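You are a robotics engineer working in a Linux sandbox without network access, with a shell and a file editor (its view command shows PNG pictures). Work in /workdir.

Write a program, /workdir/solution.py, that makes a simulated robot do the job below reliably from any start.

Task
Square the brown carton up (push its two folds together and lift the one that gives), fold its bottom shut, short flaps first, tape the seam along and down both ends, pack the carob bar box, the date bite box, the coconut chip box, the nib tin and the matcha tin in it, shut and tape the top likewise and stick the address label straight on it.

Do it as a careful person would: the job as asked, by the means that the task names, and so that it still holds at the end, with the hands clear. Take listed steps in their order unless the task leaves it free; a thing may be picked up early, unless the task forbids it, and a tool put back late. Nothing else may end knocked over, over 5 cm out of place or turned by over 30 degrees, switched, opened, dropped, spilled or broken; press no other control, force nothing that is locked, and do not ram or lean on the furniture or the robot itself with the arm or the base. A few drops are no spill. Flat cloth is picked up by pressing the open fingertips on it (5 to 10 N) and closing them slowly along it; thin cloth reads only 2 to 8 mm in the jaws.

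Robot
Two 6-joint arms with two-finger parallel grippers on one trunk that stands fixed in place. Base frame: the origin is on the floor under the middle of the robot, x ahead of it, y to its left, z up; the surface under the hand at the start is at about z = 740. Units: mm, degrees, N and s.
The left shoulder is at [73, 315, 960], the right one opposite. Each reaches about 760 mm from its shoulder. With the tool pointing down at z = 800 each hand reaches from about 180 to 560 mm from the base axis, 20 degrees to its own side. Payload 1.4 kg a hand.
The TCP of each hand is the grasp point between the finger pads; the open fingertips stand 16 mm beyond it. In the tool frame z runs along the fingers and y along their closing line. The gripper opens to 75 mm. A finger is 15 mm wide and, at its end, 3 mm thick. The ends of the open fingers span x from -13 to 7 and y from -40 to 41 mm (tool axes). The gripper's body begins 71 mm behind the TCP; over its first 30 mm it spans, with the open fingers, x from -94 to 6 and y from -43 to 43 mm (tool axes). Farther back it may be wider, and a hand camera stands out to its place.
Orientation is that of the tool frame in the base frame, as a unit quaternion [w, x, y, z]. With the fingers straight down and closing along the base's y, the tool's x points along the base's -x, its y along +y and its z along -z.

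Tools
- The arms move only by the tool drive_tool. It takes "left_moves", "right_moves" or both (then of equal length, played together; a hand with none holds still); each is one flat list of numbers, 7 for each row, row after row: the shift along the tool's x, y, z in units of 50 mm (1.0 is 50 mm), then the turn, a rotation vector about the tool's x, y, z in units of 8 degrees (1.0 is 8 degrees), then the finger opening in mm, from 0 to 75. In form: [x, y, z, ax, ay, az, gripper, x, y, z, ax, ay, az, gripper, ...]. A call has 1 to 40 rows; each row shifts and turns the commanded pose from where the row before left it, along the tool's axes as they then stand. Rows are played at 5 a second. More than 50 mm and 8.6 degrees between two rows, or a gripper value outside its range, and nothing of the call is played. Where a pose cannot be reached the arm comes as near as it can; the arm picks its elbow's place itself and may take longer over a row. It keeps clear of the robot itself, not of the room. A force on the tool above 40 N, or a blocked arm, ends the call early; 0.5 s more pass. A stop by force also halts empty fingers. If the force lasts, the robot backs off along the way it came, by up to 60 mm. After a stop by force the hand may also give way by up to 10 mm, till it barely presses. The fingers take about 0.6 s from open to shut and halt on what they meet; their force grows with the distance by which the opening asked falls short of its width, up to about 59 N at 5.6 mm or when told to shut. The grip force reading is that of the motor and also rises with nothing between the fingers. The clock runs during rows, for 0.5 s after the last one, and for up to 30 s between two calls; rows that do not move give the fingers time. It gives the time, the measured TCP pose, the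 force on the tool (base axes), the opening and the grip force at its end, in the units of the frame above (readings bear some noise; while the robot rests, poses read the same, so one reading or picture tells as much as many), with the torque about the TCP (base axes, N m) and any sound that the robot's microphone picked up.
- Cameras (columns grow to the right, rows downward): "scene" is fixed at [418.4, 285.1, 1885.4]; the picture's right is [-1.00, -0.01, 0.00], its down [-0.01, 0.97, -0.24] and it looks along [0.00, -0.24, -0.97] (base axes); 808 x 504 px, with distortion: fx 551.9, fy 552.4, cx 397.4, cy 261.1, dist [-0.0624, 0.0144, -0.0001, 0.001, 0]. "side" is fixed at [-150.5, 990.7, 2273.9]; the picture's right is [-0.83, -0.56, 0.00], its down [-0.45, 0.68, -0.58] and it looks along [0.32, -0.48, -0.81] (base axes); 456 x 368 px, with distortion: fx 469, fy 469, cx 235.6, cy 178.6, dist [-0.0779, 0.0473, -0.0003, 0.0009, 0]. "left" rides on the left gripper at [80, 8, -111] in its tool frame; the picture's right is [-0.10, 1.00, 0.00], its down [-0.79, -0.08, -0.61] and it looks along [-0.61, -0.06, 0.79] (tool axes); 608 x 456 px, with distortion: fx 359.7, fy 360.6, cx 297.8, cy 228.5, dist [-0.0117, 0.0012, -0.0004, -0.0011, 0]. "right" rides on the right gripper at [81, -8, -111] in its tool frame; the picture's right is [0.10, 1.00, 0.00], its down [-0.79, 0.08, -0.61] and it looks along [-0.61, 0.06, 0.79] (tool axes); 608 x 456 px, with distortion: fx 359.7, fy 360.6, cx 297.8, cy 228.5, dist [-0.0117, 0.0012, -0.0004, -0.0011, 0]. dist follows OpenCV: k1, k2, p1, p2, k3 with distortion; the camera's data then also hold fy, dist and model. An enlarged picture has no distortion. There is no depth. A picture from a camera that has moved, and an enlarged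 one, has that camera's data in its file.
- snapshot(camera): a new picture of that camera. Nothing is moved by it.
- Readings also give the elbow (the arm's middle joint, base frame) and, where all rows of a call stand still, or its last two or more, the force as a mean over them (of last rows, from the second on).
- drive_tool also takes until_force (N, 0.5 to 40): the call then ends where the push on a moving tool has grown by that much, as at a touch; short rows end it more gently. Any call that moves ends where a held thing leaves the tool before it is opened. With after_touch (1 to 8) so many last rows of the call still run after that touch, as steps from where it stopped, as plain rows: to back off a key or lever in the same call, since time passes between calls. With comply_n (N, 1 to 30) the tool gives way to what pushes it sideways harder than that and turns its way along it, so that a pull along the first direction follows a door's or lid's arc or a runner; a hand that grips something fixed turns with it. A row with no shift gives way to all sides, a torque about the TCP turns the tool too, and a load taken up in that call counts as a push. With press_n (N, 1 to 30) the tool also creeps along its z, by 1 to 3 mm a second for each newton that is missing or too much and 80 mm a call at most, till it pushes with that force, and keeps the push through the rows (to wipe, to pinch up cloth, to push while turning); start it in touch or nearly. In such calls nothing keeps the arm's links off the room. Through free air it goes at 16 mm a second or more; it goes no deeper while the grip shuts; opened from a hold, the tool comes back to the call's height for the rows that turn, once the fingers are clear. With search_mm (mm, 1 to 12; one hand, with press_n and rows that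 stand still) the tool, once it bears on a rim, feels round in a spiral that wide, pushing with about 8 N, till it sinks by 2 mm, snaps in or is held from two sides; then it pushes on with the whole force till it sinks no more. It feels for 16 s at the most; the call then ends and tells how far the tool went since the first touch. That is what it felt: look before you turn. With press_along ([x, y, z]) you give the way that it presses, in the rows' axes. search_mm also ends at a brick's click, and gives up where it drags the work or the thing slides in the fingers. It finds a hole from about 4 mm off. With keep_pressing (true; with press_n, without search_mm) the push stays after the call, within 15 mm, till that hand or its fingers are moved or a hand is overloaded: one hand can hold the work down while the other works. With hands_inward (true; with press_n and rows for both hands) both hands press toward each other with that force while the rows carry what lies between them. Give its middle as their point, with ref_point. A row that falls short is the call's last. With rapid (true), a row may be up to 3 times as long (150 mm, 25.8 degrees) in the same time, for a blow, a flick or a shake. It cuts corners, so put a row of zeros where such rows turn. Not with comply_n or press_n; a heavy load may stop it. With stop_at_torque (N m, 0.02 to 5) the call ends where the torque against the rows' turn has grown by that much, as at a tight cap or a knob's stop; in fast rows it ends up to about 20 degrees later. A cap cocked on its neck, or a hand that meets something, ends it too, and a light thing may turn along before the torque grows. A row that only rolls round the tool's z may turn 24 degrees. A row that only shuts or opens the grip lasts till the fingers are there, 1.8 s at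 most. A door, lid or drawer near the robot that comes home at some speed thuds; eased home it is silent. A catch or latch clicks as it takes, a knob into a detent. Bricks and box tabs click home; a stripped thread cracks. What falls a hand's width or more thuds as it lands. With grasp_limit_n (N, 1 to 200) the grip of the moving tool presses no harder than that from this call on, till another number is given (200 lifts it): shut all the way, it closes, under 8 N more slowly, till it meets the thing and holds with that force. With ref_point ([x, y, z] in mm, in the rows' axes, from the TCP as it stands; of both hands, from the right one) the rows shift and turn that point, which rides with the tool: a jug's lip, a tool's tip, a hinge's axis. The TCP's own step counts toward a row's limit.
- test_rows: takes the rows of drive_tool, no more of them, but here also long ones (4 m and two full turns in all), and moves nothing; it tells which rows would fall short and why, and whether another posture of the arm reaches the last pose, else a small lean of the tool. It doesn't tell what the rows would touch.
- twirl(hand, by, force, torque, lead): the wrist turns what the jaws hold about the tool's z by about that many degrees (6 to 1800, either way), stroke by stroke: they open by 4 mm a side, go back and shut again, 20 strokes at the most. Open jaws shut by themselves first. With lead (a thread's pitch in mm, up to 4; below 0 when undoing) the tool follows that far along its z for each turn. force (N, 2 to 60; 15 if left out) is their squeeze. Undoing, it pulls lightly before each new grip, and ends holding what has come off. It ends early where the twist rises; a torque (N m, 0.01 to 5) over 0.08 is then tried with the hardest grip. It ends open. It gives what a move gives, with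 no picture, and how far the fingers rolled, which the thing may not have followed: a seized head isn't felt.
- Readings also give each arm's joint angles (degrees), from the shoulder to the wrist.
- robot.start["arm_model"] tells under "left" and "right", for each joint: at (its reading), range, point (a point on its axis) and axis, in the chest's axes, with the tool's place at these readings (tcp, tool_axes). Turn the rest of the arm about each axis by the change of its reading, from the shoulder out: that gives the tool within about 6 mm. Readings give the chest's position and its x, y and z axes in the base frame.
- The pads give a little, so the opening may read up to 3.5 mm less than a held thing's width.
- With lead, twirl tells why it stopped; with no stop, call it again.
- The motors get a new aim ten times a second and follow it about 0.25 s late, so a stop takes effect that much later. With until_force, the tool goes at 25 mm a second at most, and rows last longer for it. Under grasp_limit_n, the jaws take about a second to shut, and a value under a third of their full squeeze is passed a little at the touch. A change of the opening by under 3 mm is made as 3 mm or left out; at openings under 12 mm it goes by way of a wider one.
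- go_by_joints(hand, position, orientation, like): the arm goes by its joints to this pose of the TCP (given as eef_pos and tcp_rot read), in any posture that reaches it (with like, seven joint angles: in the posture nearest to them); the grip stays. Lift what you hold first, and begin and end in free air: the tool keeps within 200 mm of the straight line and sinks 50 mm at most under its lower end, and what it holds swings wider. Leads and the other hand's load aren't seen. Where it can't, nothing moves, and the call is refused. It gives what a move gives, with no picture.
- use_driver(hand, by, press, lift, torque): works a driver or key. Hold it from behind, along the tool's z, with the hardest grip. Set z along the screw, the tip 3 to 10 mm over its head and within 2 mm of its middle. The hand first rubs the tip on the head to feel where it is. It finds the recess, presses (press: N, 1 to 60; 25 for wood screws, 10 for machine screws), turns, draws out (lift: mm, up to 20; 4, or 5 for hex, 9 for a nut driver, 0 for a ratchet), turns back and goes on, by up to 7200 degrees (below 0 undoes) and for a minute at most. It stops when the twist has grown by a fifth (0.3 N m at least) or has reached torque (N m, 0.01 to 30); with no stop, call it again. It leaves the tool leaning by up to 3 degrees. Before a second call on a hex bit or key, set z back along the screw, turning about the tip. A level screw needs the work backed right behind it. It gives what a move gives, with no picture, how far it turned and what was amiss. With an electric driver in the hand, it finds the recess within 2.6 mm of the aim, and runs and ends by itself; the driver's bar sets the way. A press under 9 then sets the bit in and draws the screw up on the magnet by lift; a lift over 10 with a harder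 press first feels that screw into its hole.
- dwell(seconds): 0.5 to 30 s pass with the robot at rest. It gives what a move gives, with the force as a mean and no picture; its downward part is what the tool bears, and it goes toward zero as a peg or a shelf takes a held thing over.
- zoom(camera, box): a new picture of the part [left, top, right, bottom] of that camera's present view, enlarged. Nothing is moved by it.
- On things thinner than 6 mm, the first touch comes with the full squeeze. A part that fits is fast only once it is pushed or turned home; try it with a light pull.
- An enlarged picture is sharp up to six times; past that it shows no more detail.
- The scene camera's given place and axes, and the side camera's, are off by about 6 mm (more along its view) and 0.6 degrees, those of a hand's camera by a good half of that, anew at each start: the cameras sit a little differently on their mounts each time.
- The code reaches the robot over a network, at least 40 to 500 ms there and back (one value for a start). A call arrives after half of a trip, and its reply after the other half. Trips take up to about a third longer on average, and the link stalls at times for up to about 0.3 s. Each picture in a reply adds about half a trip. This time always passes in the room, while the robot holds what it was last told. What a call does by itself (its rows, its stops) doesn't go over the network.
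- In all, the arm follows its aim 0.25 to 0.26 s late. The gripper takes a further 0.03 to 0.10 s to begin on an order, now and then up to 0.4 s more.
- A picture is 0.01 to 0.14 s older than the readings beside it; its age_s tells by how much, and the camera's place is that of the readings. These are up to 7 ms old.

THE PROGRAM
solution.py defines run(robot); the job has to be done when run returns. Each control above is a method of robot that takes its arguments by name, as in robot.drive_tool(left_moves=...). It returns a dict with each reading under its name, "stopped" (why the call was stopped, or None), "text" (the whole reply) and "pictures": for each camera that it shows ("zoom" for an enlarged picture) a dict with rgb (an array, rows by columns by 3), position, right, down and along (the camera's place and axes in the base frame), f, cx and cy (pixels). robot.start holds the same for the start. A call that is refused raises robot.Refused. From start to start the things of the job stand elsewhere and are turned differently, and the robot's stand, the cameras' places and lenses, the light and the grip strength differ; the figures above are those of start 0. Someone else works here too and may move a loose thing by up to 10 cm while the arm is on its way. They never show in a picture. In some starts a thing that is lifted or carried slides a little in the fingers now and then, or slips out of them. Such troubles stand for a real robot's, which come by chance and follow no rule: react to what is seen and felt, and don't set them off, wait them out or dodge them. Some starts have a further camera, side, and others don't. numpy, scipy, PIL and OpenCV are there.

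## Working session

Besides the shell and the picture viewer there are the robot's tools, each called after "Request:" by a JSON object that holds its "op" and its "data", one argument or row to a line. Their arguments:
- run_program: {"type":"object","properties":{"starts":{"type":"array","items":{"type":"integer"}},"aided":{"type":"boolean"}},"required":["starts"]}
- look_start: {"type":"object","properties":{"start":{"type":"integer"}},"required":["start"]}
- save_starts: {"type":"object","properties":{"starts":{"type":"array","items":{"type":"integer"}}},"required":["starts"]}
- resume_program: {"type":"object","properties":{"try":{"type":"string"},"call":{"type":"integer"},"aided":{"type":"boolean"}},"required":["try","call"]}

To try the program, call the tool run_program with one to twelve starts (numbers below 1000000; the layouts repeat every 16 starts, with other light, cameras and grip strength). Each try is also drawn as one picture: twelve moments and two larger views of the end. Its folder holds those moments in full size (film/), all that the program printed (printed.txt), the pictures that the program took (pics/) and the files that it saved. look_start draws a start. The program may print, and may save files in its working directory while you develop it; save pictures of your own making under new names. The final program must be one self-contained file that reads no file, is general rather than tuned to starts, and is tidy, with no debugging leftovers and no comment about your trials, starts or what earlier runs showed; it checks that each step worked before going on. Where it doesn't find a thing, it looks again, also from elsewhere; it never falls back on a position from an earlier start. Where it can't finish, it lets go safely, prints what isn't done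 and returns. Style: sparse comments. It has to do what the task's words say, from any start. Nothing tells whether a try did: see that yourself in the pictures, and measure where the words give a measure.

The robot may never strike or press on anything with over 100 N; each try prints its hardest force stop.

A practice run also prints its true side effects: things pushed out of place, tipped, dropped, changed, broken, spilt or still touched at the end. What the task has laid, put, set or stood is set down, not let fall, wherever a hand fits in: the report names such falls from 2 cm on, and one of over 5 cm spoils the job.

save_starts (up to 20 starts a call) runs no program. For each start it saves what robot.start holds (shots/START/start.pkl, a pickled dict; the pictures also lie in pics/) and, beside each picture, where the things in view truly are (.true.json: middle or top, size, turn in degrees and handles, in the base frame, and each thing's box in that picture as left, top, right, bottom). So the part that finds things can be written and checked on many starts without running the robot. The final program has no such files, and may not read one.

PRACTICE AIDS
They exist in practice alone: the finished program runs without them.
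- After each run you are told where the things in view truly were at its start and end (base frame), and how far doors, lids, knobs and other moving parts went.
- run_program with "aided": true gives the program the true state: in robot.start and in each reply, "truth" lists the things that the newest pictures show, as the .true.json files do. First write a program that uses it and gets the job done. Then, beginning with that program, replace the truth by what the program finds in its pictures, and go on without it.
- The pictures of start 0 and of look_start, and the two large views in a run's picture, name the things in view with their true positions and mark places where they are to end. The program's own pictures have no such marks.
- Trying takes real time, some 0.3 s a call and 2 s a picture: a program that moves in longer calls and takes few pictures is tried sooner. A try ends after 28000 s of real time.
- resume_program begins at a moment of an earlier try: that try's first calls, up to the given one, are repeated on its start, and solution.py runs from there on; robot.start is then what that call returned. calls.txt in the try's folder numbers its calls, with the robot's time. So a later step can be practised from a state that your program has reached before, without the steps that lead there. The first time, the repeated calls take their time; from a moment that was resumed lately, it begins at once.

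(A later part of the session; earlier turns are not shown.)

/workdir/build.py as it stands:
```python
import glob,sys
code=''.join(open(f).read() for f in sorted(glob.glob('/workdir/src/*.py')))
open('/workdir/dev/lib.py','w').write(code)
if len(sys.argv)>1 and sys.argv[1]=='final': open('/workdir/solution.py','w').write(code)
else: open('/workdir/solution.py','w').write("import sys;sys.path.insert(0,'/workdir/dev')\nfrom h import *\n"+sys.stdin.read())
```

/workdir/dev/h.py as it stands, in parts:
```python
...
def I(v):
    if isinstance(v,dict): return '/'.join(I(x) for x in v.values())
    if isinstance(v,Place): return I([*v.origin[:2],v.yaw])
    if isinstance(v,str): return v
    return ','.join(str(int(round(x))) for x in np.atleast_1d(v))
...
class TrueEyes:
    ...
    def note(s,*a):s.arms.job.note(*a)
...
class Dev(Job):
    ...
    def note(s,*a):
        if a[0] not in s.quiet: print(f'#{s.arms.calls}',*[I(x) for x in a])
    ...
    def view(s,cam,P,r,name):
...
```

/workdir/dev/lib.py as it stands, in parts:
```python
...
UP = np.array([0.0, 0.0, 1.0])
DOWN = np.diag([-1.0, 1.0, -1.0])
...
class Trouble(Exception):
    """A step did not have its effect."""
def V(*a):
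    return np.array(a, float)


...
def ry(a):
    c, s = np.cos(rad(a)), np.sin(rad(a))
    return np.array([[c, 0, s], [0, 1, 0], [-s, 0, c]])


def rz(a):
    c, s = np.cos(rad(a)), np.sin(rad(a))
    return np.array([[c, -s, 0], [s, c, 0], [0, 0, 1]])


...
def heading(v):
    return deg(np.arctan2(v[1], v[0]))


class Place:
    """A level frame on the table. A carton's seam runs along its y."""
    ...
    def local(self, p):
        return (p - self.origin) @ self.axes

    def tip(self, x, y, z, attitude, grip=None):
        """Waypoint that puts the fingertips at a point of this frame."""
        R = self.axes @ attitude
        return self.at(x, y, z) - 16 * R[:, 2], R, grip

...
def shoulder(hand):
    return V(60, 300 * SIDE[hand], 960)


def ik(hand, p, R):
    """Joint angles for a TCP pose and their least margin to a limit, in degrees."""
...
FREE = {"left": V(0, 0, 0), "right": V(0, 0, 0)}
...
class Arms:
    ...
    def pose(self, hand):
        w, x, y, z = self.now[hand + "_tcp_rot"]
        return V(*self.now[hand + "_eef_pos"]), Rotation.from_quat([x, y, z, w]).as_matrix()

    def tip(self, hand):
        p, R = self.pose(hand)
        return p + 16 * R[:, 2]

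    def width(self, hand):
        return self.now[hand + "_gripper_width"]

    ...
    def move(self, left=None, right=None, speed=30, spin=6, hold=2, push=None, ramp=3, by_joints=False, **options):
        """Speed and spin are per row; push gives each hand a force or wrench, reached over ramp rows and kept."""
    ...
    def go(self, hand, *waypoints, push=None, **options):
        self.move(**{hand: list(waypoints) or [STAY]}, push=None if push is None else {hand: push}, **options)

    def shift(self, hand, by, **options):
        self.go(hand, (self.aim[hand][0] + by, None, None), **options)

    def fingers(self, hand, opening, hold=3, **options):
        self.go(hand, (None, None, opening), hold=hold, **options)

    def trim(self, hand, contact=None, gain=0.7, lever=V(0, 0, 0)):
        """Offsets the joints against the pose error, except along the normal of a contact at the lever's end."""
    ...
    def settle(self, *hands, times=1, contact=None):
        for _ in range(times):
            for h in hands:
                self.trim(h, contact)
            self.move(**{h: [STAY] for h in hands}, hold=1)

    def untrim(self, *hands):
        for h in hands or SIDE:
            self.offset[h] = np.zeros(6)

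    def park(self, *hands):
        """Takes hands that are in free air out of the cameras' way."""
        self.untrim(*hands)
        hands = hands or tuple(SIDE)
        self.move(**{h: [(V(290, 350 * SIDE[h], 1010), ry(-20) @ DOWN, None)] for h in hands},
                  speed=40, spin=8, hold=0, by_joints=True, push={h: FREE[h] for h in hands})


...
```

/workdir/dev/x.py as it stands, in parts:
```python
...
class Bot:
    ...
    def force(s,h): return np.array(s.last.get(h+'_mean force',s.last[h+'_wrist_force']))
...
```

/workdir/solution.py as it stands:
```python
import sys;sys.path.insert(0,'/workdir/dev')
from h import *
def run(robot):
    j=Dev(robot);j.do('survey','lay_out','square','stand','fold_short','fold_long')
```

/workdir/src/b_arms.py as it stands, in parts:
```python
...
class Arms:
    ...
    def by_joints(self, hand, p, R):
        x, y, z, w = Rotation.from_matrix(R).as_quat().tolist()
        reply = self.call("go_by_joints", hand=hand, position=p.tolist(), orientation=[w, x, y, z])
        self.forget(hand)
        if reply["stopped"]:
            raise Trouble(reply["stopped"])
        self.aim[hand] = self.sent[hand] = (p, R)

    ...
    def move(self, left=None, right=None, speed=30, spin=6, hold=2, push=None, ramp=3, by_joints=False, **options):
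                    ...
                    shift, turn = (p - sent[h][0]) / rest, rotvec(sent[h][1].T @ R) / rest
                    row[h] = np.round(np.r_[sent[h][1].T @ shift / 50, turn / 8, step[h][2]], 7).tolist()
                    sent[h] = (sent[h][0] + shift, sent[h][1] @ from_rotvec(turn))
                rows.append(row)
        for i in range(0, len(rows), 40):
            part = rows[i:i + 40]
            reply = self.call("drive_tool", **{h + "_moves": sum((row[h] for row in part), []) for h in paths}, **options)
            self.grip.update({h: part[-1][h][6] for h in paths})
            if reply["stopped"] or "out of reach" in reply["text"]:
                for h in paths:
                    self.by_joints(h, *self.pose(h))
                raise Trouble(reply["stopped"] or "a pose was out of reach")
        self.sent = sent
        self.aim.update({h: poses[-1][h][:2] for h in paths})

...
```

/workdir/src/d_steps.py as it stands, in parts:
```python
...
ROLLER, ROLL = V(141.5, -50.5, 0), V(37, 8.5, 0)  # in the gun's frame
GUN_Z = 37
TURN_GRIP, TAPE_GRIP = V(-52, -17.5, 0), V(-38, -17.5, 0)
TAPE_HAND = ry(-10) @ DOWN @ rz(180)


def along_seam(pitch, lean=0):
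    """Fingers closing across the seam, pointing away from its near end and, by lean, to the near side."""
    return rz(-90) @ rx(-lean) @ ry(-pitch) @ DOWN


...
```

Request:
{"op": "run_program", "data": {
  "starts": [9],
  "aided": true
}}

```text
start 9: the program ran to its end; ended at 164 s after 99 calls; force stops 0; side effects: none; picture: runs/066_start9/film.png
truly, at the start (base frame, mm): brown carton middle [396.0, -24.0, 742.0], turned -99.0 degrees; carob bar box middle [319.0, 270.0, 764.0], turned -92.0 degrees; brown carton inside top [352.0, -18.0, 818.0], turned -99.0 degrees; date bite box middle [399.0, 267.0, 766.0], turned -92.0 degrees; coconut chip box middle [474.0, 265.0, 766.0], turned -92.0 degrees; nib tin middle [547.0, 308.0, 767.0], turned -92.0 degrees; matcha tin middle [544.0, 218.0, 767.0], turned -92.0 degrees; address label middle [749.0, -386.0, 815.0], turned -64.0 degrees; brown carton front bottom flap middle [308.0, -11.0, 742.0], turned to 0.0 degrees (shut 90.0, open 0.0); brown carton left bottom flap middle [317.0, 23.0, 748.0], turned to 0.0 degrees (shut 90.0, open 0.0); brown carton back bottom flap middle [285.0, -159.0, 751.0], turned to 0.0 degrees (shut 90.0, open 0.0); brown carton left wall middle [401.0, 10.0, 748.0], turned to 2.0 degrees (shut 90.0, open 0.0); brown carton back wall middle [373.0, -172.0, 751.0], turned to 178.0 degrees (shut 90.0, open 0.0); brown carton front top flap middle [484.0, -38.0, 742.0], turned to 0.0 degrees (shut 90.0, open 0.0); brown carton left top flap middle [485.0, -3.0, 748.0], turned to 0.0 degrees (shut 90.0, open 0.0); brown carton back top flap middle [461.0, -186.0, 751.0], turned to 0.0 degrees (shut 90.0, open 0.0)
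truly, at the end (base frame, mm): brown carton middle [417.0, -86.0, 866.0], turned -27.0 degrees; carob bar box middle [319.0, 270.0, 764.0], turned -92.0 degrees; brown carton inside top [452.0, -18.0, 911.0], turned -27.0 degrees; date bite box middle [399.0, 267.0, 766.0], turned -92.0 degrees; coconut chip box middle [474.0, 265.0, 766.0], turned -92.0 degrees; nib tin middle [547.0, 308.0, 767.0], turned -92.0 degrees; matcha tin middle [544.0, 218.0, 767.0], turned -92.0 degrees; address label middle [749.0, -386.0, 815.0], turned -64.0 degrees; red tape gun middle [451.0, -451.0, 777.0], turned 23.0 degrees; snack board middle [429.0, 266.0, 744.0], turned -92.0 degrees; tape gun board middle [451.0, -444.0, 744.0], turned -77.0 degrees; brown carton front bottom flap middle [430.0, -62.0, 943.0], turned to 46.5 degrees (shut 90.0, open 0.0); brown carton left wall middle [354.0, 33.0, 866.0], turned to 89.3 degrees (shut 90.0, open 0.0); brown carton left bottom flap middle [387.0, 15.0, 915.0], turned to 87.2 degrees (shut 90.0, open 0.0); brown carton front top flap middle [417.0, -87.0, 778.0], turned to -0.8 degrees (shut 90.0, open 0.0); brown carton back bottom flap middle [476.0, 25.0, 943.0], turned to 46.5 degrees (shut 90.0, open 0.0)
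truly, parts that move: brown carton front bottom flap turns from 90 (shut) to 0 (open) degrees: 0 at the start, 0 to 90.3 on the way, 46.5 at the end; brown carton left bottom flap turns from 90 (shut) to 0 (open) degrees: 0 at the start, 0 to 153.2 on the way, 87.2 at the end; brown carton back bottom flap turns from 90 (shut) to 0 (open) degrees: 0 at the start, -30.5 to 90.3 on the way, 46.5 at the end; brown carton left wall turns from 90 (shut) to 0 (open) degrees: 2 at the start, 2 to 135 on the way, 89.3 at the end; brown carton back wall turns from 90 (shut) to 0 (open) degrees: 178 at the start, 45 to 178 on the way, 90.7 at the end; brown carton front top flap turns from 90 (shut) to 0 (open) degrees: 0 at the start, -1.6 to 2.9 on the way, -0.8 at the end; brown carton left top flap turns from 90 (shut) to 0 (open) degrees: 0 at the start, 0 to 1.6 on the way, 1.3 at the end; brown carton back top flap turns from 90 (shut) to 0 (open) degrees: 0 at the start, -0.8 to 3.7 on the way, 1.3 at the end
#3 span -361,186 254
#5 flat 396,-24,-9
#7 gun 451,-451,23 0
== survey done #7 t2
#17 flat 401,-25,-5
== lay_out done #17 t18
#28 square -12 5 2,-1 14
#37 box 406,-48,819 -4 top 100,-6,0 bb0 lb0 rb-0 rt-0 rw92
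== square done #37 t64
#41 flap 3
#48 box 380,-31,865 17 top -1,0,-100 fb0 lb0 rb-0 lw90 rw90
== stand done #48 t89
#51 fold 14 12/13 2,0/2,0
#52 fold 26 20/17 3,1/3,1
#53 fold 31 22/22 4,2/4,1
#54 fold 36 26/31 5,3/5,2
#55 fold 40 31/35 7,4/5,2
#56 fold 45 39/43 7,5/5,3
#57 fold 53 51/52 7,5/5,3
#58 fold 65 66/66 6,5/4,2
#59 fold 80 79/77 6,5/3,2
#60 fold 91 92/90 5,5/3,1
#61 fold 104 104/102 4,4/3,0
#62 fold 116 111/111 4,2/3,-1
#63 fold 125 120/123 5,0/3,-1
#64 fold 134 137/132 4,-2/3,-1
#65 fold 146 141/142 4,-2/3,-1
#66 fold 155 149/151 5,-3/3,-1
#70 box 380,-30,865 17 top 0,-1,-100 fb0 lb83 rb81 rt-0 lw90
== fold_short done #70 t121
#80 box 447,-17,866 60 top 0,0,-100 bb0 fb0 lb83 ft1 lw87
#83 fold 14 10/9 2,0/2,0
#84 fold 23 14/13 3,1/4,2
#85 fold 27 19/15 5,1/6,3
#86 fold 29 22/20 6,1/7,4
#87 fold 34 25/23 7,2/9,4
#88 fold 37 27/25 8,2/11,6
#89 fold 39 28/27 10,2/13,6
#90 fold 41 30/30 12,3/15,6
#91 fold 44 32/31 14,3/17,6
#92 fold 45 35/33 15,3/17,6
#93 fold 47 56/52 12,1/15,6
#94 fold 66 74/77 10,0/12,6
#95 fold 88 90/92 9,0/11,6
#99 box 453,-19,866 62 top 1,0,-100 bb46 fb46 lb87 ft-1 lw89
== fold_long done #99 t164
```

```bash
cd /workdir; cat runs/057_start9/solution.py | head -30; cat runs/056_start9/solution.py | head -30; cat runs/056_start9/printed.txt | head -30; python - <<'E'
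import json,glob
for s in range(16):
    T={}
    for f in glob.glob(f'/workdir/shots/{s}/pics/*.true.json'):
        d=json.load(open(f))
        for t in (d if isinstance(d,list) else d.get('things',d)): T[t['name']]=t
    print(s,*[(k[:5],[int(x) for x in T[k]['centre'][:2]],int(T[k]['yaw'])) for k in('brown carton','red tape gun','tape gun board','address label','snack board') if k in T])
E
```

```text
import sys;sys.path.insert(0,'/workdir/dev')
from st import *
def run(robot):
    b=Bot(robot);G=gun_grasp(80,-38);c=V(473,-19,865);yaw=60
    t=rz(yaw)[:,1];P=lambda y,z:V(c[0],c[1],919+z)+t*y
    def go(y,z,g,F):
        W=gun_pose(P(y,z),yaw+90,g,G);arm=P(y,z)-W[0];F=F*t
        b.path(right=[W],push={'right':np.r_[F+V(0,0,4),np.cross(arm/1000,F)]},v=5,w=3,hold=1)
        p,g=roller(b,G);print(I(rz(-yaw)@(p-P(0,0))),round(g),''.join(re.findall('heard: (.*)',b.last['text'])))
    for g in(-50,-43,-36,-29): go(140,-62,g,-5)
    b.view('side',P(130,-40),100,'a')
    for y in (150,160,170,185,200): go(y,-62,-29,0)
    b.view('side',P(130,-40),100,'b');true_box(b)
import sys;sys.path.insert(0,'/workdir/dev')
from st import *
def run(robot):
    b=Bot(robot);G=gun_grasp(80,-38);c,K=true_box(b)
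    tape(b,c,seam_yaw(K),919,G,True);b.view('scene',c+UP*50,180,'t4');b.view('side',c+UP*50,180,'t5')
resumed at 157 err 0.5
    box 473,-19,865 seam 60 roll 0 top [  -1    0 -100] n 9 bb90 fb90 lb90 rb91 lt1 lw89 rw89
  !! reach right -2.8 [ 662.5 -132.3 1127.8] [ 2.9 58.8 15.2 34.4 32.9 -5.4]
near #164 roller 0,-132,-62 g11  | box 0,0,0 59 L -1,42,4
touch #167 roller 1,-121,-60 g10  | box 0,0,0 59 L 0,41,4
press #170 roller 4,-116,-58 g11  | box 0,0,0 59 L 0,38,5
up #173 roller 5,-99,-38 g13 rip | box 2,17,0 61 L 0,38,5
up #176 roller 4,-99,-4 g11 rip | box 2,17,0 61 L 0,38,5
round #181 roller -2,-60,15 g13  | box 2,17,0 61 L -1,40,2
press #184 roller 1,-53,12 g12 rip | box 2,17,0 61 L -1,40,2
top #187 roller 1,-55,12 g6  | box 2,17,0 61 L -1,40,2
top #190 roller 1,-48,12 g-4 rip | box 2,17,0 61 L -1,40,2
top #193 roller 2,-18,13 g-10 rip | box 2,17,0 61 L -1,40,2
[hold] #199 | l 480,52,928 e-4,1,0 r2 F-4,4,24 w0
top #202 roller -2,7,12 g-21 rip, rip | box -3,17,0 61 L 55,24,-2
top #205 roller -1,47,11 g-34 rip, rip | box -3,17,0 61 L 55,24,-2
top #208 roller 0,77,9 g-49 rip | box -3,17,0 61 L 55,24,-2
top #211 roller -1,127,9 g-56 rip, rip | box -3,17,0 61 L 55,24,-2
round #215 roller -1,162,-10 g-58  | box -3,17,0 61 L 55,24,-2
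touch #219 roller -5,143,-12 g-59  | box -3,16,0 62 L 54,23,-2
press #222 roller -3,133,-16 g-58 rip | box -3,8,0 63 L 53,6,1
down #225 roller 1,133,-30 g-58 rip | box -2,8,0 63 L 53,6,1
down #228 roller 2,133,-58 g-58  | box -2,8,0 63 L 52,6,1
cut #233 roller 2,186,-61 g-49  | box -2,8,0 63 L 55,-6,3
off #236 roller -5,186,13 g-30  | box -2,8,0 63 L 54,-6,3
0 ('addre', [726, -340], -100) ('snack', [440, 314], -88)
1 ('brown', [408, 44], -111) ('addre', [671, -341], -76)
2 ('brown', [495, 58], -95) ('addre', [763, -272], -81)
3 ('brown', [519, 74], -88) ('addre', [762, -243], -104)
4 ('brown', [421, -58], -78) ('addre', [706, -408], -86)
5 ('brown', [338, 24], -76) ('addre', [627, -322], -104) ('snack', [328, 293], -87)
6 ('brown', [360, 95], -108) ('addre', [659, -270], -70) ('snack', [389, 343], -89)
7 ('brown', [467, -21], -70) ('addre', [753, -364], -94) ('snack', [429, 253], -83)
8 ('brown', [444, -37], -101) ('addre', [740, -357], -85) ('snack', [437, 263], -85)
9 ('brown', [396, -24], -99) ('addre', [749, -386], -64)
10 ('brown', [339, -28], -88) ('addre', [610, -352], -108) ('snack', [342, 262], -86)
11 ('brown', [265, -236], -156) ('addre', [206, -633], -133)
12 ('brown', [361, -111], -66) ('addre', [657, -430], -75)
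13 ('brown', [457, -45], -111) ('addre', [721, -392], -62)
14 ('brown', [274, -226], -114) ('addre', [230, -723], -146)
15 ('brown', [383, 9], 7) ('addre', [726, -378], -107) ('snack', [435, 262], -94)
```

```bash
cd /workdir; cat >> src/d_steps.py <<'E'

    def at_gun(self, place, spot, attitude, up, grip=None):
        return place.at(*spot + UP * (GUN_Z + up)), place.axes @ attitude, grip

    def grasp_gun(self, spot, attitude):
        arms = self.arms
        arms.go("right", self.at_gun(self.gun, spot, attitude, 120, 60), by_joints=True, spin=8, hold=0)
        arms.go("right", self.at_gun(self.gun, spot, attitude, 35))
        arms.settle("right")
        arms.go("right", self.at_gun(self.gun, spot, attitude, 0), speed=8)
        arms.fingers("right", 0, hold=4, grasp_limit_n=200)
        self.note("handle", arms.width("right"))
        arms.untrim("right")
        arms.go("right", self.at_gun(self.gun, spot, attitude, 24), speed=6, push=3.5 * UP)

    def lay_gun(self, place, spot, attitude):
        arms = self.arms
        arms.go("right", self.at_gun(place, spot, attitude, 24), speed=10, spin=5)
        arms.settle("right", times=2)
        arms.go("right", self.at_gun(place, spot, attitude, 0), speed=5, push=FREE["right"], ramp=9)
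        arms.fingers("right", 60)
        arms.untrim("right")
        arms.go("right", self.at_gun(place, spot, attitude, 120), hold=0)
        arms.park("right")
        self.gun = self.eyes.gun(place)

    def turn_gun(self, goal):
        self.grasp_gun(TURN_GRIP, TURN_HAND)
        self.lay_gun(goal, TURN_GRIP, TURN_HAND)

    def ready_gun(self):
        """Turns the gun about its roll until the hand can take it the way that taping needs."""
        roll = self.gun_home.at(*ROLL)
        yaw = heading(roll - shoulder("right")) + 80
        self.turn_gun(Place(*(roll - rz(yaw) @ ROLL)[:2], yaw))

    def hold_shut(self):
        """Presses both long flaps down, one finger on each, beyond the middle of the seam."""
        arms, A = self.arms, along_seam(25)
        arms.go("left", self.box.tip(0, 57, self.top + 95, A, 70), by_joints=True, hold=0)
        arms.go("left", self.box.tip(0, 57, self.top + 55, A), speed=15)
        arms.settle("left")
        for up, share, opening in ((35, 0, 70), (22, 0.25, 62), (10, 0.5, 56), (0, 0.8, 54), (0, 1, 54)):
            arms.go("left", self.box.tip(0, 57, self.top + up, A, opening), speed=8, hold=1, ramp=2, push=-HOLD * share * UP)
            arms.trim("left", UP, 0.5)
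        self.note("shut", self.box.local(arms.tip("left")) - self.top * UP)

    def hold_aside(self):
        arms, A = self.arms, along_seam(20, 22)
        arms.untrim("left")
        arms.go("left", push=FREE["left"])
        arms.shift("left", self.box.axes @ V(0, 10, 25), speed=10, hold=0)
        arms.go("left", self.box.tip(60, 60, self.top + 25, A, 0), self.box.tip(57, 15, self.top + 20, A), speed=10)
        arms.settle("left")
        arms.go("left", self.box.tip(57, 15, self.top - 2, A), speed=6, hold=0)
        arms.go("left", push=-HOLD * UP, ramp=4, hold=3)

    def with_gun(self, y, z, tilt):
        """Pose of the hand that has the gun's roller over the seam, z above the carton's top."""
        A = self.box.axes @ np.array([[0, 0, -1], [0, -1, 0], [-1, 0, 0]]) @ rz(-tilt)
        return self.box.at(0, y, self.top + z) + A @ (TAPE_GRIP - self.roller), A @ TAPE_HAND, None

    def roll(self, *points, force=(0, 0), contact=None, gain=0.5, **options):
        """Takes the roller through (y, z, tilt) with a force along y and z; gives the y and z that it reached."""
        arms, box = self.arms, self.box
        path = [self.with_gun(*point) for point in points]
        lever, push = box.at(0, points[-1][0], self.top + points[-1][1]) - path[-1][0], box.axes @ V(0, *force)
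        brace = -HOLD * UP - np.clip(force[0], -5, 6) * box.axes[:, 1]
        arms.move(right=path, push={"right": np.r_[push + 4 * UP, np.cross(lever / 1000, push)], "left": brace}, **options)
        if gain:
            arms.trim("right", None if contact is None else box.axes[:, contact], gain, lever)
        p, R = arms.pose("right")
        at = box.local(p + R @ TAPE_HAND.T @ (self.roller - TAPE_GRIP)) - self.top * UP
        self.note("roll", points[-1], force, "->", at, " ".join(arms.sounds[self.heard:]))
        self.heard = len(arms.sounds)
        return at[1:]

    def run_tape(self):
        arms, roll = self.arms, self.roll
        arms.go("right", self.with_gun(-155, 30, 10), by_joints=True, hold=0)
        roll((-145, -60, 10), speed=15)
        roll((-136, -60, 10))
        loose = arms.offset["right"]
        y, z = roll((-122, -60, 10), force=(3, 0), contact=1, speed=4, hold=3)
        roll((y, -60, 10), force=(8, 0), contact=1)
        for height in (-44, -28):
            y, z = roll((y - 3, height, 10), force=(7.5, 0), contact=1, speed=4)
        wall, arms.offset["right"] = y, loose
        for height in range(-14, 30, 6):
            y, z = roll((wall - 2, height, 10), force=(6.5 if height < -5 else 4, 0), gain=0, speed=3)
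            if y > wall + 8 and z > 0:
                break
            wall = y if z < -5 else wall
        else:
            raise Trouble("the roller did not get over the near edge")
        y, top = roll((wall + 26, 12, 10), force=(2, -7), contact=2, speed=3)
        for along, tilt in ((-65, 4), (-40, -3), (-15, -10)):
            y, top = roll((along, top, tilt), force=(1, -7), contact=2, speed=6, spin=3)
        self.hold_aside()
        for along, tilt in ((15, -20), (45, -35), (75, -50), (wall + 226, -57)):
            y, top = roll((along, top, tilt), force=(0, -7), contact=2, speed=6, spin=3)
        for along in wall + np.arange(233, 280, 6):
            y, z = roll((along, top - 2, -57), force=(0, -4), gain=0, speed=3)
            if z < top - 9:
                break
        else:
            raise Trouble("the roller did not get over the far edge")
        y, z = roll((y - 2, top - 28, -57), force=(-3, -1), contact=1, speed=3)
        for depth in (34, 54, 74):
            y, z = roll((y + 3, top - depth, -57), force=(-7.5, 0), contact=1, speed=4)
        del arms.sounds[:]
        self.heard = 0
        for tilt in (-50, -43, -36, -29, -22):
            roll((y + 4, top - 74, tilt), force=(-5, 0), gain=0, spin=3, hold=1)
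            if "snap" in arms.sounds:
                break
        else:
            raise Trouble("the tape did not tear off")
        roll((y + 40, top - 66, tilt), (y + 45, 30, tilt), gain=0, speed=10, hold=0)

    def tape(self):
        arms = self.arms
        self.roller, self.heard = ROLLER, 0
        self.grasp_gun(TAPE_GRIP, TAPE_HAND)
        arms.go("right", self.at_gun(self.gun, TAPE_GRIP, TAPE_HAND, 170), hold=0)
        self.hold_shut()
        self.run_tape()
        arms.untrim()
        arms.go("left", push=FREE["left"])
        arms.shift("left", self.box.axes @ V(40, 0, 60), hold=0)
        arms.go("right", self.with_gun(0, 70, -10), hold=0)
        arms.go("right", self.at_gun(self.gun, TAPE_GRIP, TAPE_HAND, 190), by_joints=True, hold=0)
        arms.park("left")
        self.lay_gun(self.gun, TAPE_GRIP, TAPE_HAND)
        self.box = self.eyes.box(self.box, self.top, 90, 90)
E
python - <<'E'
p='/workdir/src/d_steps.py';s=open(p).read()
s=s.replace("TAPE_HAND = ry(-10) @ DOWN @ rz(180)\n","TURN_HAND, TAPE_HAND = ry(-18) @ DOWN, ry(-10) @ DOWN @ rz(180)\nHOLD = 21  # N with which the left hand keeps the carton down\n")
open(p,'w').write(s)
E
python build.py <<'E'
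def run(robot):
    j=Dev(robot);j.do('ready_gun','tape');j.view('scene',j.box.at(0,0,170),170,'a');j.view('side',j.box.at(0,0,150),170,'b')
E
```

```text
(no output)
```

Request:
{"op": "resume_program", "data": {
  "try": "066_start9",
  "call": 99,
  "aided": true
}}

```text
start 9: the program crashed; ended at 184 s after 12 calls; force stops 0; side effects: none; picture: runs/067_start9/film.png
truly, at the start (base frame, mm): brown carton middle [396.0, -24.0, 742.0], turned -99.0 degrees; carob bar box middle [319.0, 270.0, 764.0], turned -92.0 degrees; brown carton inside top [352.0, -18.0, 818.0], turned -99.0 degrees; date bite box middle [399.0, 267.0, 766.0], turned -92.0 degrees; coconut chip box middle [474.0, 265.0, 766.0], turned -92.0 degrees; nib tin middle [547.0, 308.0, 767.0], turned -92.0 degrees; matcha tin middle [544.0, 218.0, 767.0], turned -92.0 degrees; address label middle [749.0, -386.0, 815.0], turned -64.0 degrees; brown carton front bottom flap middle [308.0, -11.0, 742.0], turned to 0.0 degrees (shut 90.0, open 0.0); brown carton left bottom flap middle [317.0, 23.0, 748.0], turned to 0.0 degrees (shut 90.0, open 0.0); brown carton back bottom flap middle [285.0, -159.0, 751.0], turned to 0.0 degrees (shut 90.0, open 0.0); brown carton left wall middle [401.0, 10.0, 748.0], turned to 2.0 degrees (shut 90.0, open 0.0); brown carton back wall middle [373.0, -172.0, 751.0], turned to 178.0 degrees (shut 90.0, open 0.0); brown carton front top flap middle [484.0, -38.0, 742.0], turned to 0.0 degrees (shut 90.0, open 0.0); brown carton left top flap middle [485.0, -3.0, 748.0], turned to 0.0 degrees (shut 90.0, open 0.0); brown carton back top flap middle [461.0, -186.0, 751.0], turned to 0.0 degrees (shut 90.0, open 0.0)
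truly, at the end (base frame, mm): brown carton middle [417.0, -86.0, 866.0], turned -27.0 degrees; carob bar box middle [319.0, 270.0, 764.0], turned -92.0 degrees; brown carton inside top [452.0, -18.0, 911.0], turned -27.0 degrees; date bite box middle [399.0, 267.0, 766.0], turned -92.0 degrees; coconut chip box middle [474.0, 265.0, 766.0], turned -92.0 degrees; nib tin middle [547.0, 308.0, 767.0], turned -92.0 degrees; matcha tin middle [544.0, 218.0, 767.0], turned -92.0 degrees; address label middle [749.0, -386.0, 815.0], turned -64.0 degrees; red tape gun middle [471.0, -463.0, 777.0], turned 64.0 degrees; tape gun board middle [451.0, -444.0, 744.0], turned -77.0 degrees; snack board middle [429.0, 266.0, 744.0], turned -92.0 degrees; label feeder middle [773.0, -375.0, 777.0], turned -64.0 degrees; brown carton left wall middle [354.0, 33.0, 866.0], turned to 89.3 degrees (shut 90.0, open 0.0); brown carton left bottom flap middle [387.0, 15.0, 915.0], turned to 87.2 degrees (shut 90.0, open 0.0); brown carton back bottom flap middle [476.0, 25.0, 943.0], turned to 46.5 degrees (shut 90.0, open 0.0); brown carton back wall middle [489.0, 50.0, 866.0], turned to 90.7 degrees (shut 90.0, open 0.0)
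truly, parts that move: brown carton front bottom flap turns from 90 (shut) to 0 (open) degrees: 0 at the start, 0 to 90.3 on the way, 46.5 at the end; brown carton left bottom flap turns from 90 (shut) to 0 (open) degrees: 0 at the start, 0 to 153.2 on the way, 87.2 at the end; brown carton back bottom flap turns from 90 (shut) to 0 (open) degrees: 0 at the start, -30.5 to 90.3 on the way, 46.5 at the end; brown carton left wall turns from 90 (shut) to 0 (open) degrees: 2 at the start, 2 to 135 on the way, 89.3 at the end; brown carton back wall turns from 90 (shut) to 0 (open) degrees: 178 at the start, 45 to 178 on the way, 90.7 at the end; brown carton front top flap turns from 90 (shut) to 0 (open) degrees: 0 at the start, -1.6 to 5.5 on the way, -0.8 at the end; brown carton left top flap turns from 90 (shut) to 0 (open) degrees: 0 at the start, 0 to 1.6 on the way, 1.3 at the end; brown carton back top flap turns from 90 (shut) to 0 (open) degrees: 0 at the start, -0.8 to 3.7 on the way, 1.3 at the end
resumed at 99 err 5.1
#104 handle 22
  ## 110 right hand out of reach, approached as far as the arm can: row 1 (row 1: the arm can't take that pose from this posture; short by 0.0 mm and 3.0 degrees)
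Traceback (most recent call last):
  File "solution.py", line 4, in run
    j=Dev(robot);j.do('ready_gun','tape');j.view('scene',j.box.at(0,0,170),170,'a');j.view('side',j.box.at(0,0,150),170,'b')
                 ~~~~^^^^^^^^^^^^^^^^^^^^
  File "/workdir/dev/h.py", line 87, in do
    getattr(s,n)();s.save();print(f"== {n} done #{s.arms.calls} t{s.arms.now['time_s']:.0f}")
    ~~~~~~~~~~~~^^
  File "/workdir/dev/lib.py", line 578, in ready_gun
    self.turn_gun(Place(*(roll - rz(yaw) @ ROLL)[:2], yaw))
    ~~~~~~~~~~~~~^^^^^^^^^^^^^^^^^^^^^^^^^^^^^^^^^^^^^^^^^^
  File "/workdir/dev/lib.py", line 572, in turn_gun
    self.lay_gun(goal, TURN_GRIP, TURN_HAND)
    ~~~~~~~~~~~~^^^^^^^^^^^^^^^^^^^^^^^^^^^^
  File "/workdir/dev/lib.py", line 564, in lay_gun
    arms.fingers("right", 60)
    ~~~~~~~~~~~~^^^^^^^^^^^^^
  File "/workdir/dev/lib.py", line 273, in fingers
    self.go(hand, (None, None, opening), hold=hold, **options)
    ~~~~~~~^^^^^^^^^^^^^^^^^^^^^^^^^^^^^^^^^^^^^^^^^^^^^^^^^^^
  File "/workdir/dev/lib.py", line 267, in go
    self.move(**{hand: list(waypoints) or [STAY]}, push=None if push is None else {hand: push}, **options)
    ~~~~~~~~~^^^^^^^^^^^^^^^^^^^^^^^^^^^^^^^^^^^^^^^^^^^^^^^^^^^^^^^^^^^^^^^^^^^^^^^^^^^^^^^^^^^^^^^^^^^^^
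  File "/workdir/dev/h.py", line 30, in move
    super().move(left,right,**kw);s.job.save()
    ~~~~~~~~~~~~^^^^^^^^^^^^^^^^^
  File "/workdir/dev/lib.py", line 262, in move
    raise Trouble(reply["stopped"] or "a pose was out of reach")
lib.Trouble: a pose was out of reach
```

```bash
cd /workdir; python - <<'E'
import sys,pickle;sys.path.insert(0,'dev')
from h import *
f=open('runs/067_start9/state2.pkl','rb')
try:
  while 1:
    k,v=pickle.load(f);j,a,e=pickle.loads(v)
    print(a['calls'],I(a['aim']['right'][0]),'aim',I(ik('right',*a['aim']['right'])[0]),'sent',I(ik('right',*a['sent']['right'])[0]),'off',I(a['offset']['right']))
except EOFError: pass
d=pickle.load(open('shots/9/start.pkl','rb'));print([ (j['range']) for j in d['arm_model']['right']['joints']] if 'joints' in d['arm_model']['right'] else d['arm_model']['right'])
E
```

```text
100 410,-487,897 aim -29,25,92,52,76,-51 sent -30,26,91,51,75,-51 off 0,0,0,0,0,0
101 410,-487,812 aim -29,32,102,35,76,-51 sent -30,33,103,34,75,-51 off 0,0,0,0,0,0
102 410,-487,812 aim -29,32,102,35,76,-51 sent -29,33,103,34,75,-51 off 0,0,0,0,0,0
103 410,-487,777 aim -29,36,105,28,76,-51 sent -29,37,105,27,75,-51 off 0,0,0,0,0,0
104 410,-487,777 aim -29,36,105,28,76,-51 sent -29,37,105,27,75,-51 off 0,0,0,0,0,0
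105 410,-487,801 aim -29,33,103,32,76,-51 sent -30,31,102,33,75,-51 off 0,0,0,0,0,0
106 465,-520,801 aim -30,50,72,58,72,-93 sent -30,51,71,59,71,-93 off 0,0,0,0,0,0
107 465,-520,801 aim -30,50,72,58,72,-93 sent -30,51,70,59,70,-94 off 0,0,0,0,-1,0
108 465,-520,801 aim -30,50,72,58,72,-93 sent -30,51,71,59,69,-93 off 0,0,0,0,-2,0
109 465,-520,777 aim -30,53,74,54,72,-93 sent -30,54,75,54,70,-93 off 0,0,0,0,-2,0
{'at': [44.48, 17.13, 0.0, 90.25, 72.44, 90.15, 43.65], 'range': [[-148.0, 173.0], [-88.0, 118.0], [0.0, 0.0], [2.0, 175.0], [-88.0, 88.0], [2.0, 178.0], [-118.0, 118.0]], 'point': [[60.0, -300.0, -40.9], [74.3, -286.0, 0.0], [74.3, -286.0, 0.0], [129.7, -231.5, 252.3], [309.4, -55.1, 236.4], [337.7, -27.3, 162.5], [309.7, -54.9, 127.1]], 'axis': [[0.0, 0.0, 1.0], [-0.7006, 0.7135, 0.0], [0.0, 0.0, 0.0], [-0.7006, 0.7135, 0.0], [-0.7006, 0.7135, 0.0], [-0.7135, -0.7006, -0.0033], [0.0041, 0.0005, -1.0]], 'slides': [False, False, False, False, False, False, False], 'tcp': [266.2, -55.5, -4.1], 'tool_axes': [[-0.9999, -0.0145, -0.0041], [-0.0145, 0.9999, 0.0004], [0.0041, 0.0005, -1.0]]}
```

```bash
cd /workdir; cat runs/067_start9/calls.txt | tail -14; python build.py <<'E'
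def run(robot):
    j=Dev(robot);a=j.arms
    def show(): print(a.now['right_joint angles'],I(ik('right',*a.pose('right'))[0]),I(ik('right',*a.sent['right'])[0]))
    show()
    for row in ([0,0,0,0,0,0,0],[0,0,0,.5,0,0,0],[0,0,0,-.5,0,0,0],[0,0,0,0,.5,0,0],[0,0,0,0,-.5,0,0],[0,0,0,0,0,.5,0],[0,0,0,0,0,-.5,0],[0,0,0,0,0,0,60],[0,0,-.5,0,0,0,60]):
        print(row,robot.test_rows(right_moves=row)['text'][:230])
E
```

```text
98 163.6 s snapshot
99 163.7 s snapshot
100 165.9 s drive_tool
101 167.5 s drive_tool
102 168.4 s drive_tool
103 170.4 s drive_tool
104 172.4 s drive_tool
105 174.2 s drive_tool
106 177.0 s drive_tool
107 177.9 s drive_tool
108 178.9 s drive_tool
109 180.9 s drive_tool
110 182.7 s drive_tool
111 183.5 s go_by_joints
```

Request:
{"op": "resume_program", "data": {
  "try": "067_start9",
  "call": 110,
  "aided": true
}}

```text
start 9: the program ran to its end; ended at 183 s after 9 calls; force stops 0; side effects: none; picture: runs/068_start9/film.png
truly, at the start (base frame, mm): brown carton middle [396.0, -24.0, 742.0], turned -99.0 degrees; carob bar box middle [319.0, 270.0, 764.0], turned -92.0 degrees; brown carton inside top [352.0, -18.0, 818.0], turned -99.0 degrees; date bite box middle [399.0, 267.0, 766.0], turned -92.0 degrees; coconut chip box middle [474.0, 265.0, 766.0], turned -92.0 degrees; nib tin middle [547.0, 308.0, 767.0], turned -92.0 degrees; matcha tin middle [544.0, 218.0, 767.0], turned -92.0 degrees; address label middle [749.0, -386.0, 815.0], turned -64.0 degrees; brown carton front bottom flap middle [308.0, -11.0, 742.0], turned to 0.0 degrees (shut 90.0, open 0.0); brown carton left bottom flap middle [317.0, 23.0, 748.0], turned to 0.0 degrees (shut 90.0, open 0.0); brown carton back bottom flap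 middle [285.0, -159.0, 751.0], turned to 0.0 degrees (shut 90.0, open 0.0); brown carton left wall middle [401.0, 10.0, 748.0], turned to 2.0 degrees (shut 90.0, open 0.0); brown carton back wall middle [373.0, -172.0, 751.0], turned to 178.0 degrees (shut 90.0, open 0.0); brown carton front top flap middle [484.0, -38.0, 742.0], turned to 0.0 degrees (shut 90.0, open 0.0); brown carton left top flap middle [485.0, -3.0, 748.0], turned to 0.0 degrees (shut 90.0, open 0.0); brown carton back top flap middle [461.0, -186.0, 751.0], turned to 0.0 degrees (shut 90.0, open 0.0)
truly, at the end (base frame, mm): brown carton middle [417.0, -86.0, 866.0], turned -27.0 degrees; carob bar box middle [319.0, 270.0, 764.0], turned -92.0 degrees; brown carton inside top [452.0, -18.0, 911.0], turned -27.0 degrees; date bite box middle [399.0, 267.0, 766.0], turned -92.0 degrees; coconut chip box middle [474.0, 265.0, 766.0], turned -92.0 degrees; nib tin middle [547.0, 308.0, 767.0], turned -92.0 degrees; matcha tin middle [544.0, 218.0, 767.0], turned -92.0 degrees; address label middle [749.0, -386.0, 815.0], turned -64.0 degrees; red tape gun middle [471.0, -463.0, 777.0], turned 64.0 degrees; tape gun board middle [451.0, -444.0, 744.0], turned -77.0 degrees; snack board middle [429.0, 266.0, 744.0], turned -92.0 degrees; label feeder middle [773.0, -375.0, 777.0], turned -64.0 degrees; brown carton left wall middle [354.0, 33.0, 866.0], turned to 89.3 degrees (shut 90.0, open 0.0); brown carton left bottom flap middle [387.0, 15.0, 915.0], turned to 87.2 degrees (shut 90.0, open 0.0); brown carton back bottom flap middle [476.0, 25.0, 943.0], turned to 46.5 degrees (shut 90.0, open 0.0); brown carton back wall middle [489.0, 50.0, 866.0], turned to 90.7 degrees (shut 90.0, open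 0.0)
truly, parts that move: brown carton front bottom flap turns from 90 (shut) to 0 (open) degrees: 0 at the start, 0 to 46.5 on the way, 46.5 at the end; brown carton left bottom flap turns from 90 (shut) to 0 (open) degrees: 0 at the start, 0 to 87.2 on the way, 87.2 at the end; brown carton back bottom flap turns from 90 (shut) to 0 (open) degrees: 0 at the start, 0 to 46.5 on the way, 46.5 at the end; brown carton left wall turns from 90 (shut) to 0 (open) degrees: 2 at the start, 2 to 89.3 on the way, 89.3 at the end; brown carton back wall turns from 90 (shut) to 0 (open) degrees: 178 at the start, 90.7 to 178 on the way, 90.7 at the end; brown carton front top flap turns from 90 (shut) to 0 (open) degrees: 0 at the start, -0.8 to 0 on the way, -0.8 at the end; brown carton left top flap turns from 90 (shut) to 0 (open) degrees: 0 at the start, 0 to 1.3 on the way, 1.3 at the end; brown carton back top flap turns from 90 (shut) to 0 (open) degrees: 0 at the start, 0 to 0 on the way, 0 at the end
resumed at 109 err 2.9
[-29.7, 52.1, 0.0, 74.6, 54.5, 72.3, -93.3] -30,52,75,54,72,-93 -30,54,75,54,70,-93
[0, 0, 0, 0, 0, 0, 0] every row is in reach
[0, 0, 0, 0.5, 0, 0, 0] every row is in reach
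[0, 0, 0, -0.5, 0, 0, 0] every row is in reach
[0, 0, 0, 0, 0.5, 0, 0] every row is in reach
[0, 0, 0, 0, -0.5, 0, 0] every row is in reach
[0, 0, 0, 0, 0, 0.5, 0] every row is in reach
[0, 0, 0, 0, 0, -0.5, 0] every row is in reach
[0, 0, 0, 0, 0, 0, 60] every row is in reach
[0, 0, -0.5, 0, 0, 0, 60] every row is in reach
```

```bash
cd /workdir; python - <<'E'
p='/workdir/src/b_arms.py';s=open(p).read()
s=s.replace('''            if reply["stopped"] or "out of reach" in reply["text"]:''','''            short = [float(x) for pair in re.findall(r"short by ([\\d.]+) mm and ([\\d.]+)", reply["text"]) for x in pair]
            if reply["stopped"] or max(short, default=0) > 12:''')
open(p,'w').write(s)
E
python build.py <<'E'
def run(robot):
    j=Dev(robot);a=j.arms
    def show(t): print(t,np.round(ik('right',*a.pose('right'))[0]-ik('right',*a.sent['right'])[0],1),np.round(a.offset['right'],1))
    show('start');a.offset['right'][:]=V(1,0,2,0,-4,0);a.go('right');show('strain')
    a.fingers('right',60);show('open');a.go('right');show('rest');a.untrim();a.shift('right',100*UP);show('up');a.shift('right',-40*UP);show('down')
    a.by_joints('right',*a.aim['right']);a.shift('right',40*UP);show('up');a.shift('right',-40*UP);show('down')
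E
```

```text
(no output)
```

Request:
{"op": "resume_program", "data": {
  "try": "067_start9",
  "call": 109,
  "aided": true
}}

```text
start 9: the program ran to its end; ended at 192 s after 8 calls; force stops 0; side effects: none; picture: runs/069_start9/film.png
truly, at the start (base frame, mm): brown carton middle [396.0, -24.0, 742.0], turned -99.0 degrees; carob bar box middle [319.0, 270.0, 764.0], turned -92.0 degrees; brown carton inside top [352.0, -18.0, 818.0], turned -99.0 degrees; date bite box middle [399.0, 267.0, 766.0], turned -92.0 degrees; coconut chip box middle [474.0, 265.0, 766.0], turned -92.0 degrees; nib tin middle [547.0, 308.0, 767.0], turned -92.0 degrees; matcha tin middle [544.0, 218.0, 767.0], turned -92.0 degrees; address label middle [749.0, -386.0, 815.0], turned -64.0 degrees; brown carton front bottom flap middle [308.0, -11.0, 742.0], turned to 0.0 degrees (shut 90.0, open 0.0); brown carton left bottom flap middle [317.0, 23.0, 748.0], turned to 0.0 degrees (shut 90.0, open 0.0); brown carton back bottom flap middle [285.0, -159.0, 751.0], turned to 0.0 degrees (shut 90.0, open 0.0); brown carton left wall middle [401.0, 10.0, 748.0], turned to 2.0 degrees (shut 90.0, open 0.0); brown carton back wall middle [373.0, -172.0, 751.0], turned to 178.0 degrees (shut 90.0, open 0.0); brown carton front top flap middle [484.0, -38.0, 742.0], turned to 0.0 degrees (shut 90.0, open 0.0); brown carton left top flap middle [485.0, -3.0, 748.0], turned to 0.0 degrees (shut 90.0, open 0.0); brown carton back top flap middle [461.0, -186.0, 751.0], turned to 0.0 degrees (shut 90.0, open 0.0)
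truly, at the end (base frame, mm): brown carton middle [417.0, -86.0, 866.0], turned -27.0 degrees; carob bar box middle [319.0, 270.0, 764.0], turned -92.0 degrees; brown carton inside top [452.0, -18.0, 911.0], turned -27.0 degrees; date bite box middle [399.0, 267.0, 766.0], turned -92.0 degrees; coconut chip box middle [474.0, 265.0, 766.0], turned -92.0 degrees; nib tin middle [547.0, 308.0, 767.0], turned -92.0 degrees; matcha tin middle [544.0, 218.0, 767.0], turned -92.0 degrees; address label middle [749.0, -386.0, 815.0], turned -64.0 degrees; red tape gun middle [471.0, -463.0, 777.0], turned 64.0 degrees; tape gun board middle [451.0, -444.0, 744.0], turned -77.0 degrees; snack board middle [429.0, 266.0, 744.0], turned -92.0 degrees; label feeder middle [773.0, -375.0, 777.0], turned -64.0 degrees; brown carton left wall middle [354.0, 33.0, 866.0], turned to 89.3 degrees (shut 90.0, open 0.0); brown carton left bottom flap middle [387.0, 15.0, 915.0], turned to 87.2 degrees (shut 90.0, open 0.0); brown carton back bottom flap middle [476.0, 25.0, 943.0], turned to 46.5 degrees (shut 90.0, open 0.0); brown carton back wall middle [489.0, 50.0, 866.0], turned to 90.7 degrees (shut 90.0, open 0.0)
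truly, parts that move: brown carton front bottom flap turns from 90 (shut) to 0 (open) degrees: 0 at the start, 0 to 46.5 on the way, 46.5 at the end; brown carton left bottom flap turns from 90 (shut) to 0 (open) degrees: 0 at the start, 0 to 87.2 on the way, 87.2 at the end; brown carton back bottom flap turns from 90 (shut) to 0 (open) degrees: 0 at the start, 0 to 46.5 on the way, 46.5 at the end; brown carton left wall turns from 90 (shut) to 0 (open) degrees: 2 at the start, 2 to 89.3 on the way, 89.3 at the end; brown carton back wall turns from 90 (shut) to 0 (open) degrees: 178 at the start, 90.7 to 178 on the way, 90.7 at the end; brown carton front top flap turns from 90 (shut) to 0 (open) degrees: 0 at the start, -0.8 to 0 on the way, -0.8 at the end; brown carton left top flap turns from 90 (shut) to 0 (open) degrees: 0 at the start, 0 to 1.3 on the way, 1.3 at the end; brown carton back top flap turns from 90 (shut) to 0 (open) degrees: 0 at the start, 0 to 0 on the way, 0 at the end
resumed at 109 err 0.2
start [ 0.2 -1.5 -0.5  0.7  2.6 -0. ] [-0.  -0.1 -0.1  0.3 -1.9  0.2]
strain [-0.6 -1.7 -2.2  0.7  4.3  0. ] [ 1.  0.  2.  0. -4.  0.]
open [-0.6 -1.3 -0.9  0.3  1.7  0.1] [ 1.  0.  2.  0. -4.  0.]
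rest [-0.6 -1.2 -1.   0.5  1.7 -0.1] [ 1.  0.  2.  0. -4.  0.]
up [ 0.2  1.   1.9 -1.2 -0.5  0.1] [0. 0. 0. 0. 0. 0.]
down [ 0.1 -1.  -0.4  0.4 -0.4  0.1] [0. 0. 0. 0. 0. 0.]
up [ 0.   1.   1.1 -0.7 -0.4 -0.4] [0. 0. 0. 0. 0. 0.]
down [ 0.1 -0.8 -0.9  0.8 -0.4 -0.3] [0. 0. 0. 0. 0. 0.]
```

```bash
cd /workdir; python build.py <<'E'
def run(robot):
    j=Dev(robot);j.do('ready_gun','tape');j.view('scene',j.box.at(0,0,170),170,'a');j.view('side',j.box.at(0,0,150),170,'b')
E
```

```text
(no output)
```

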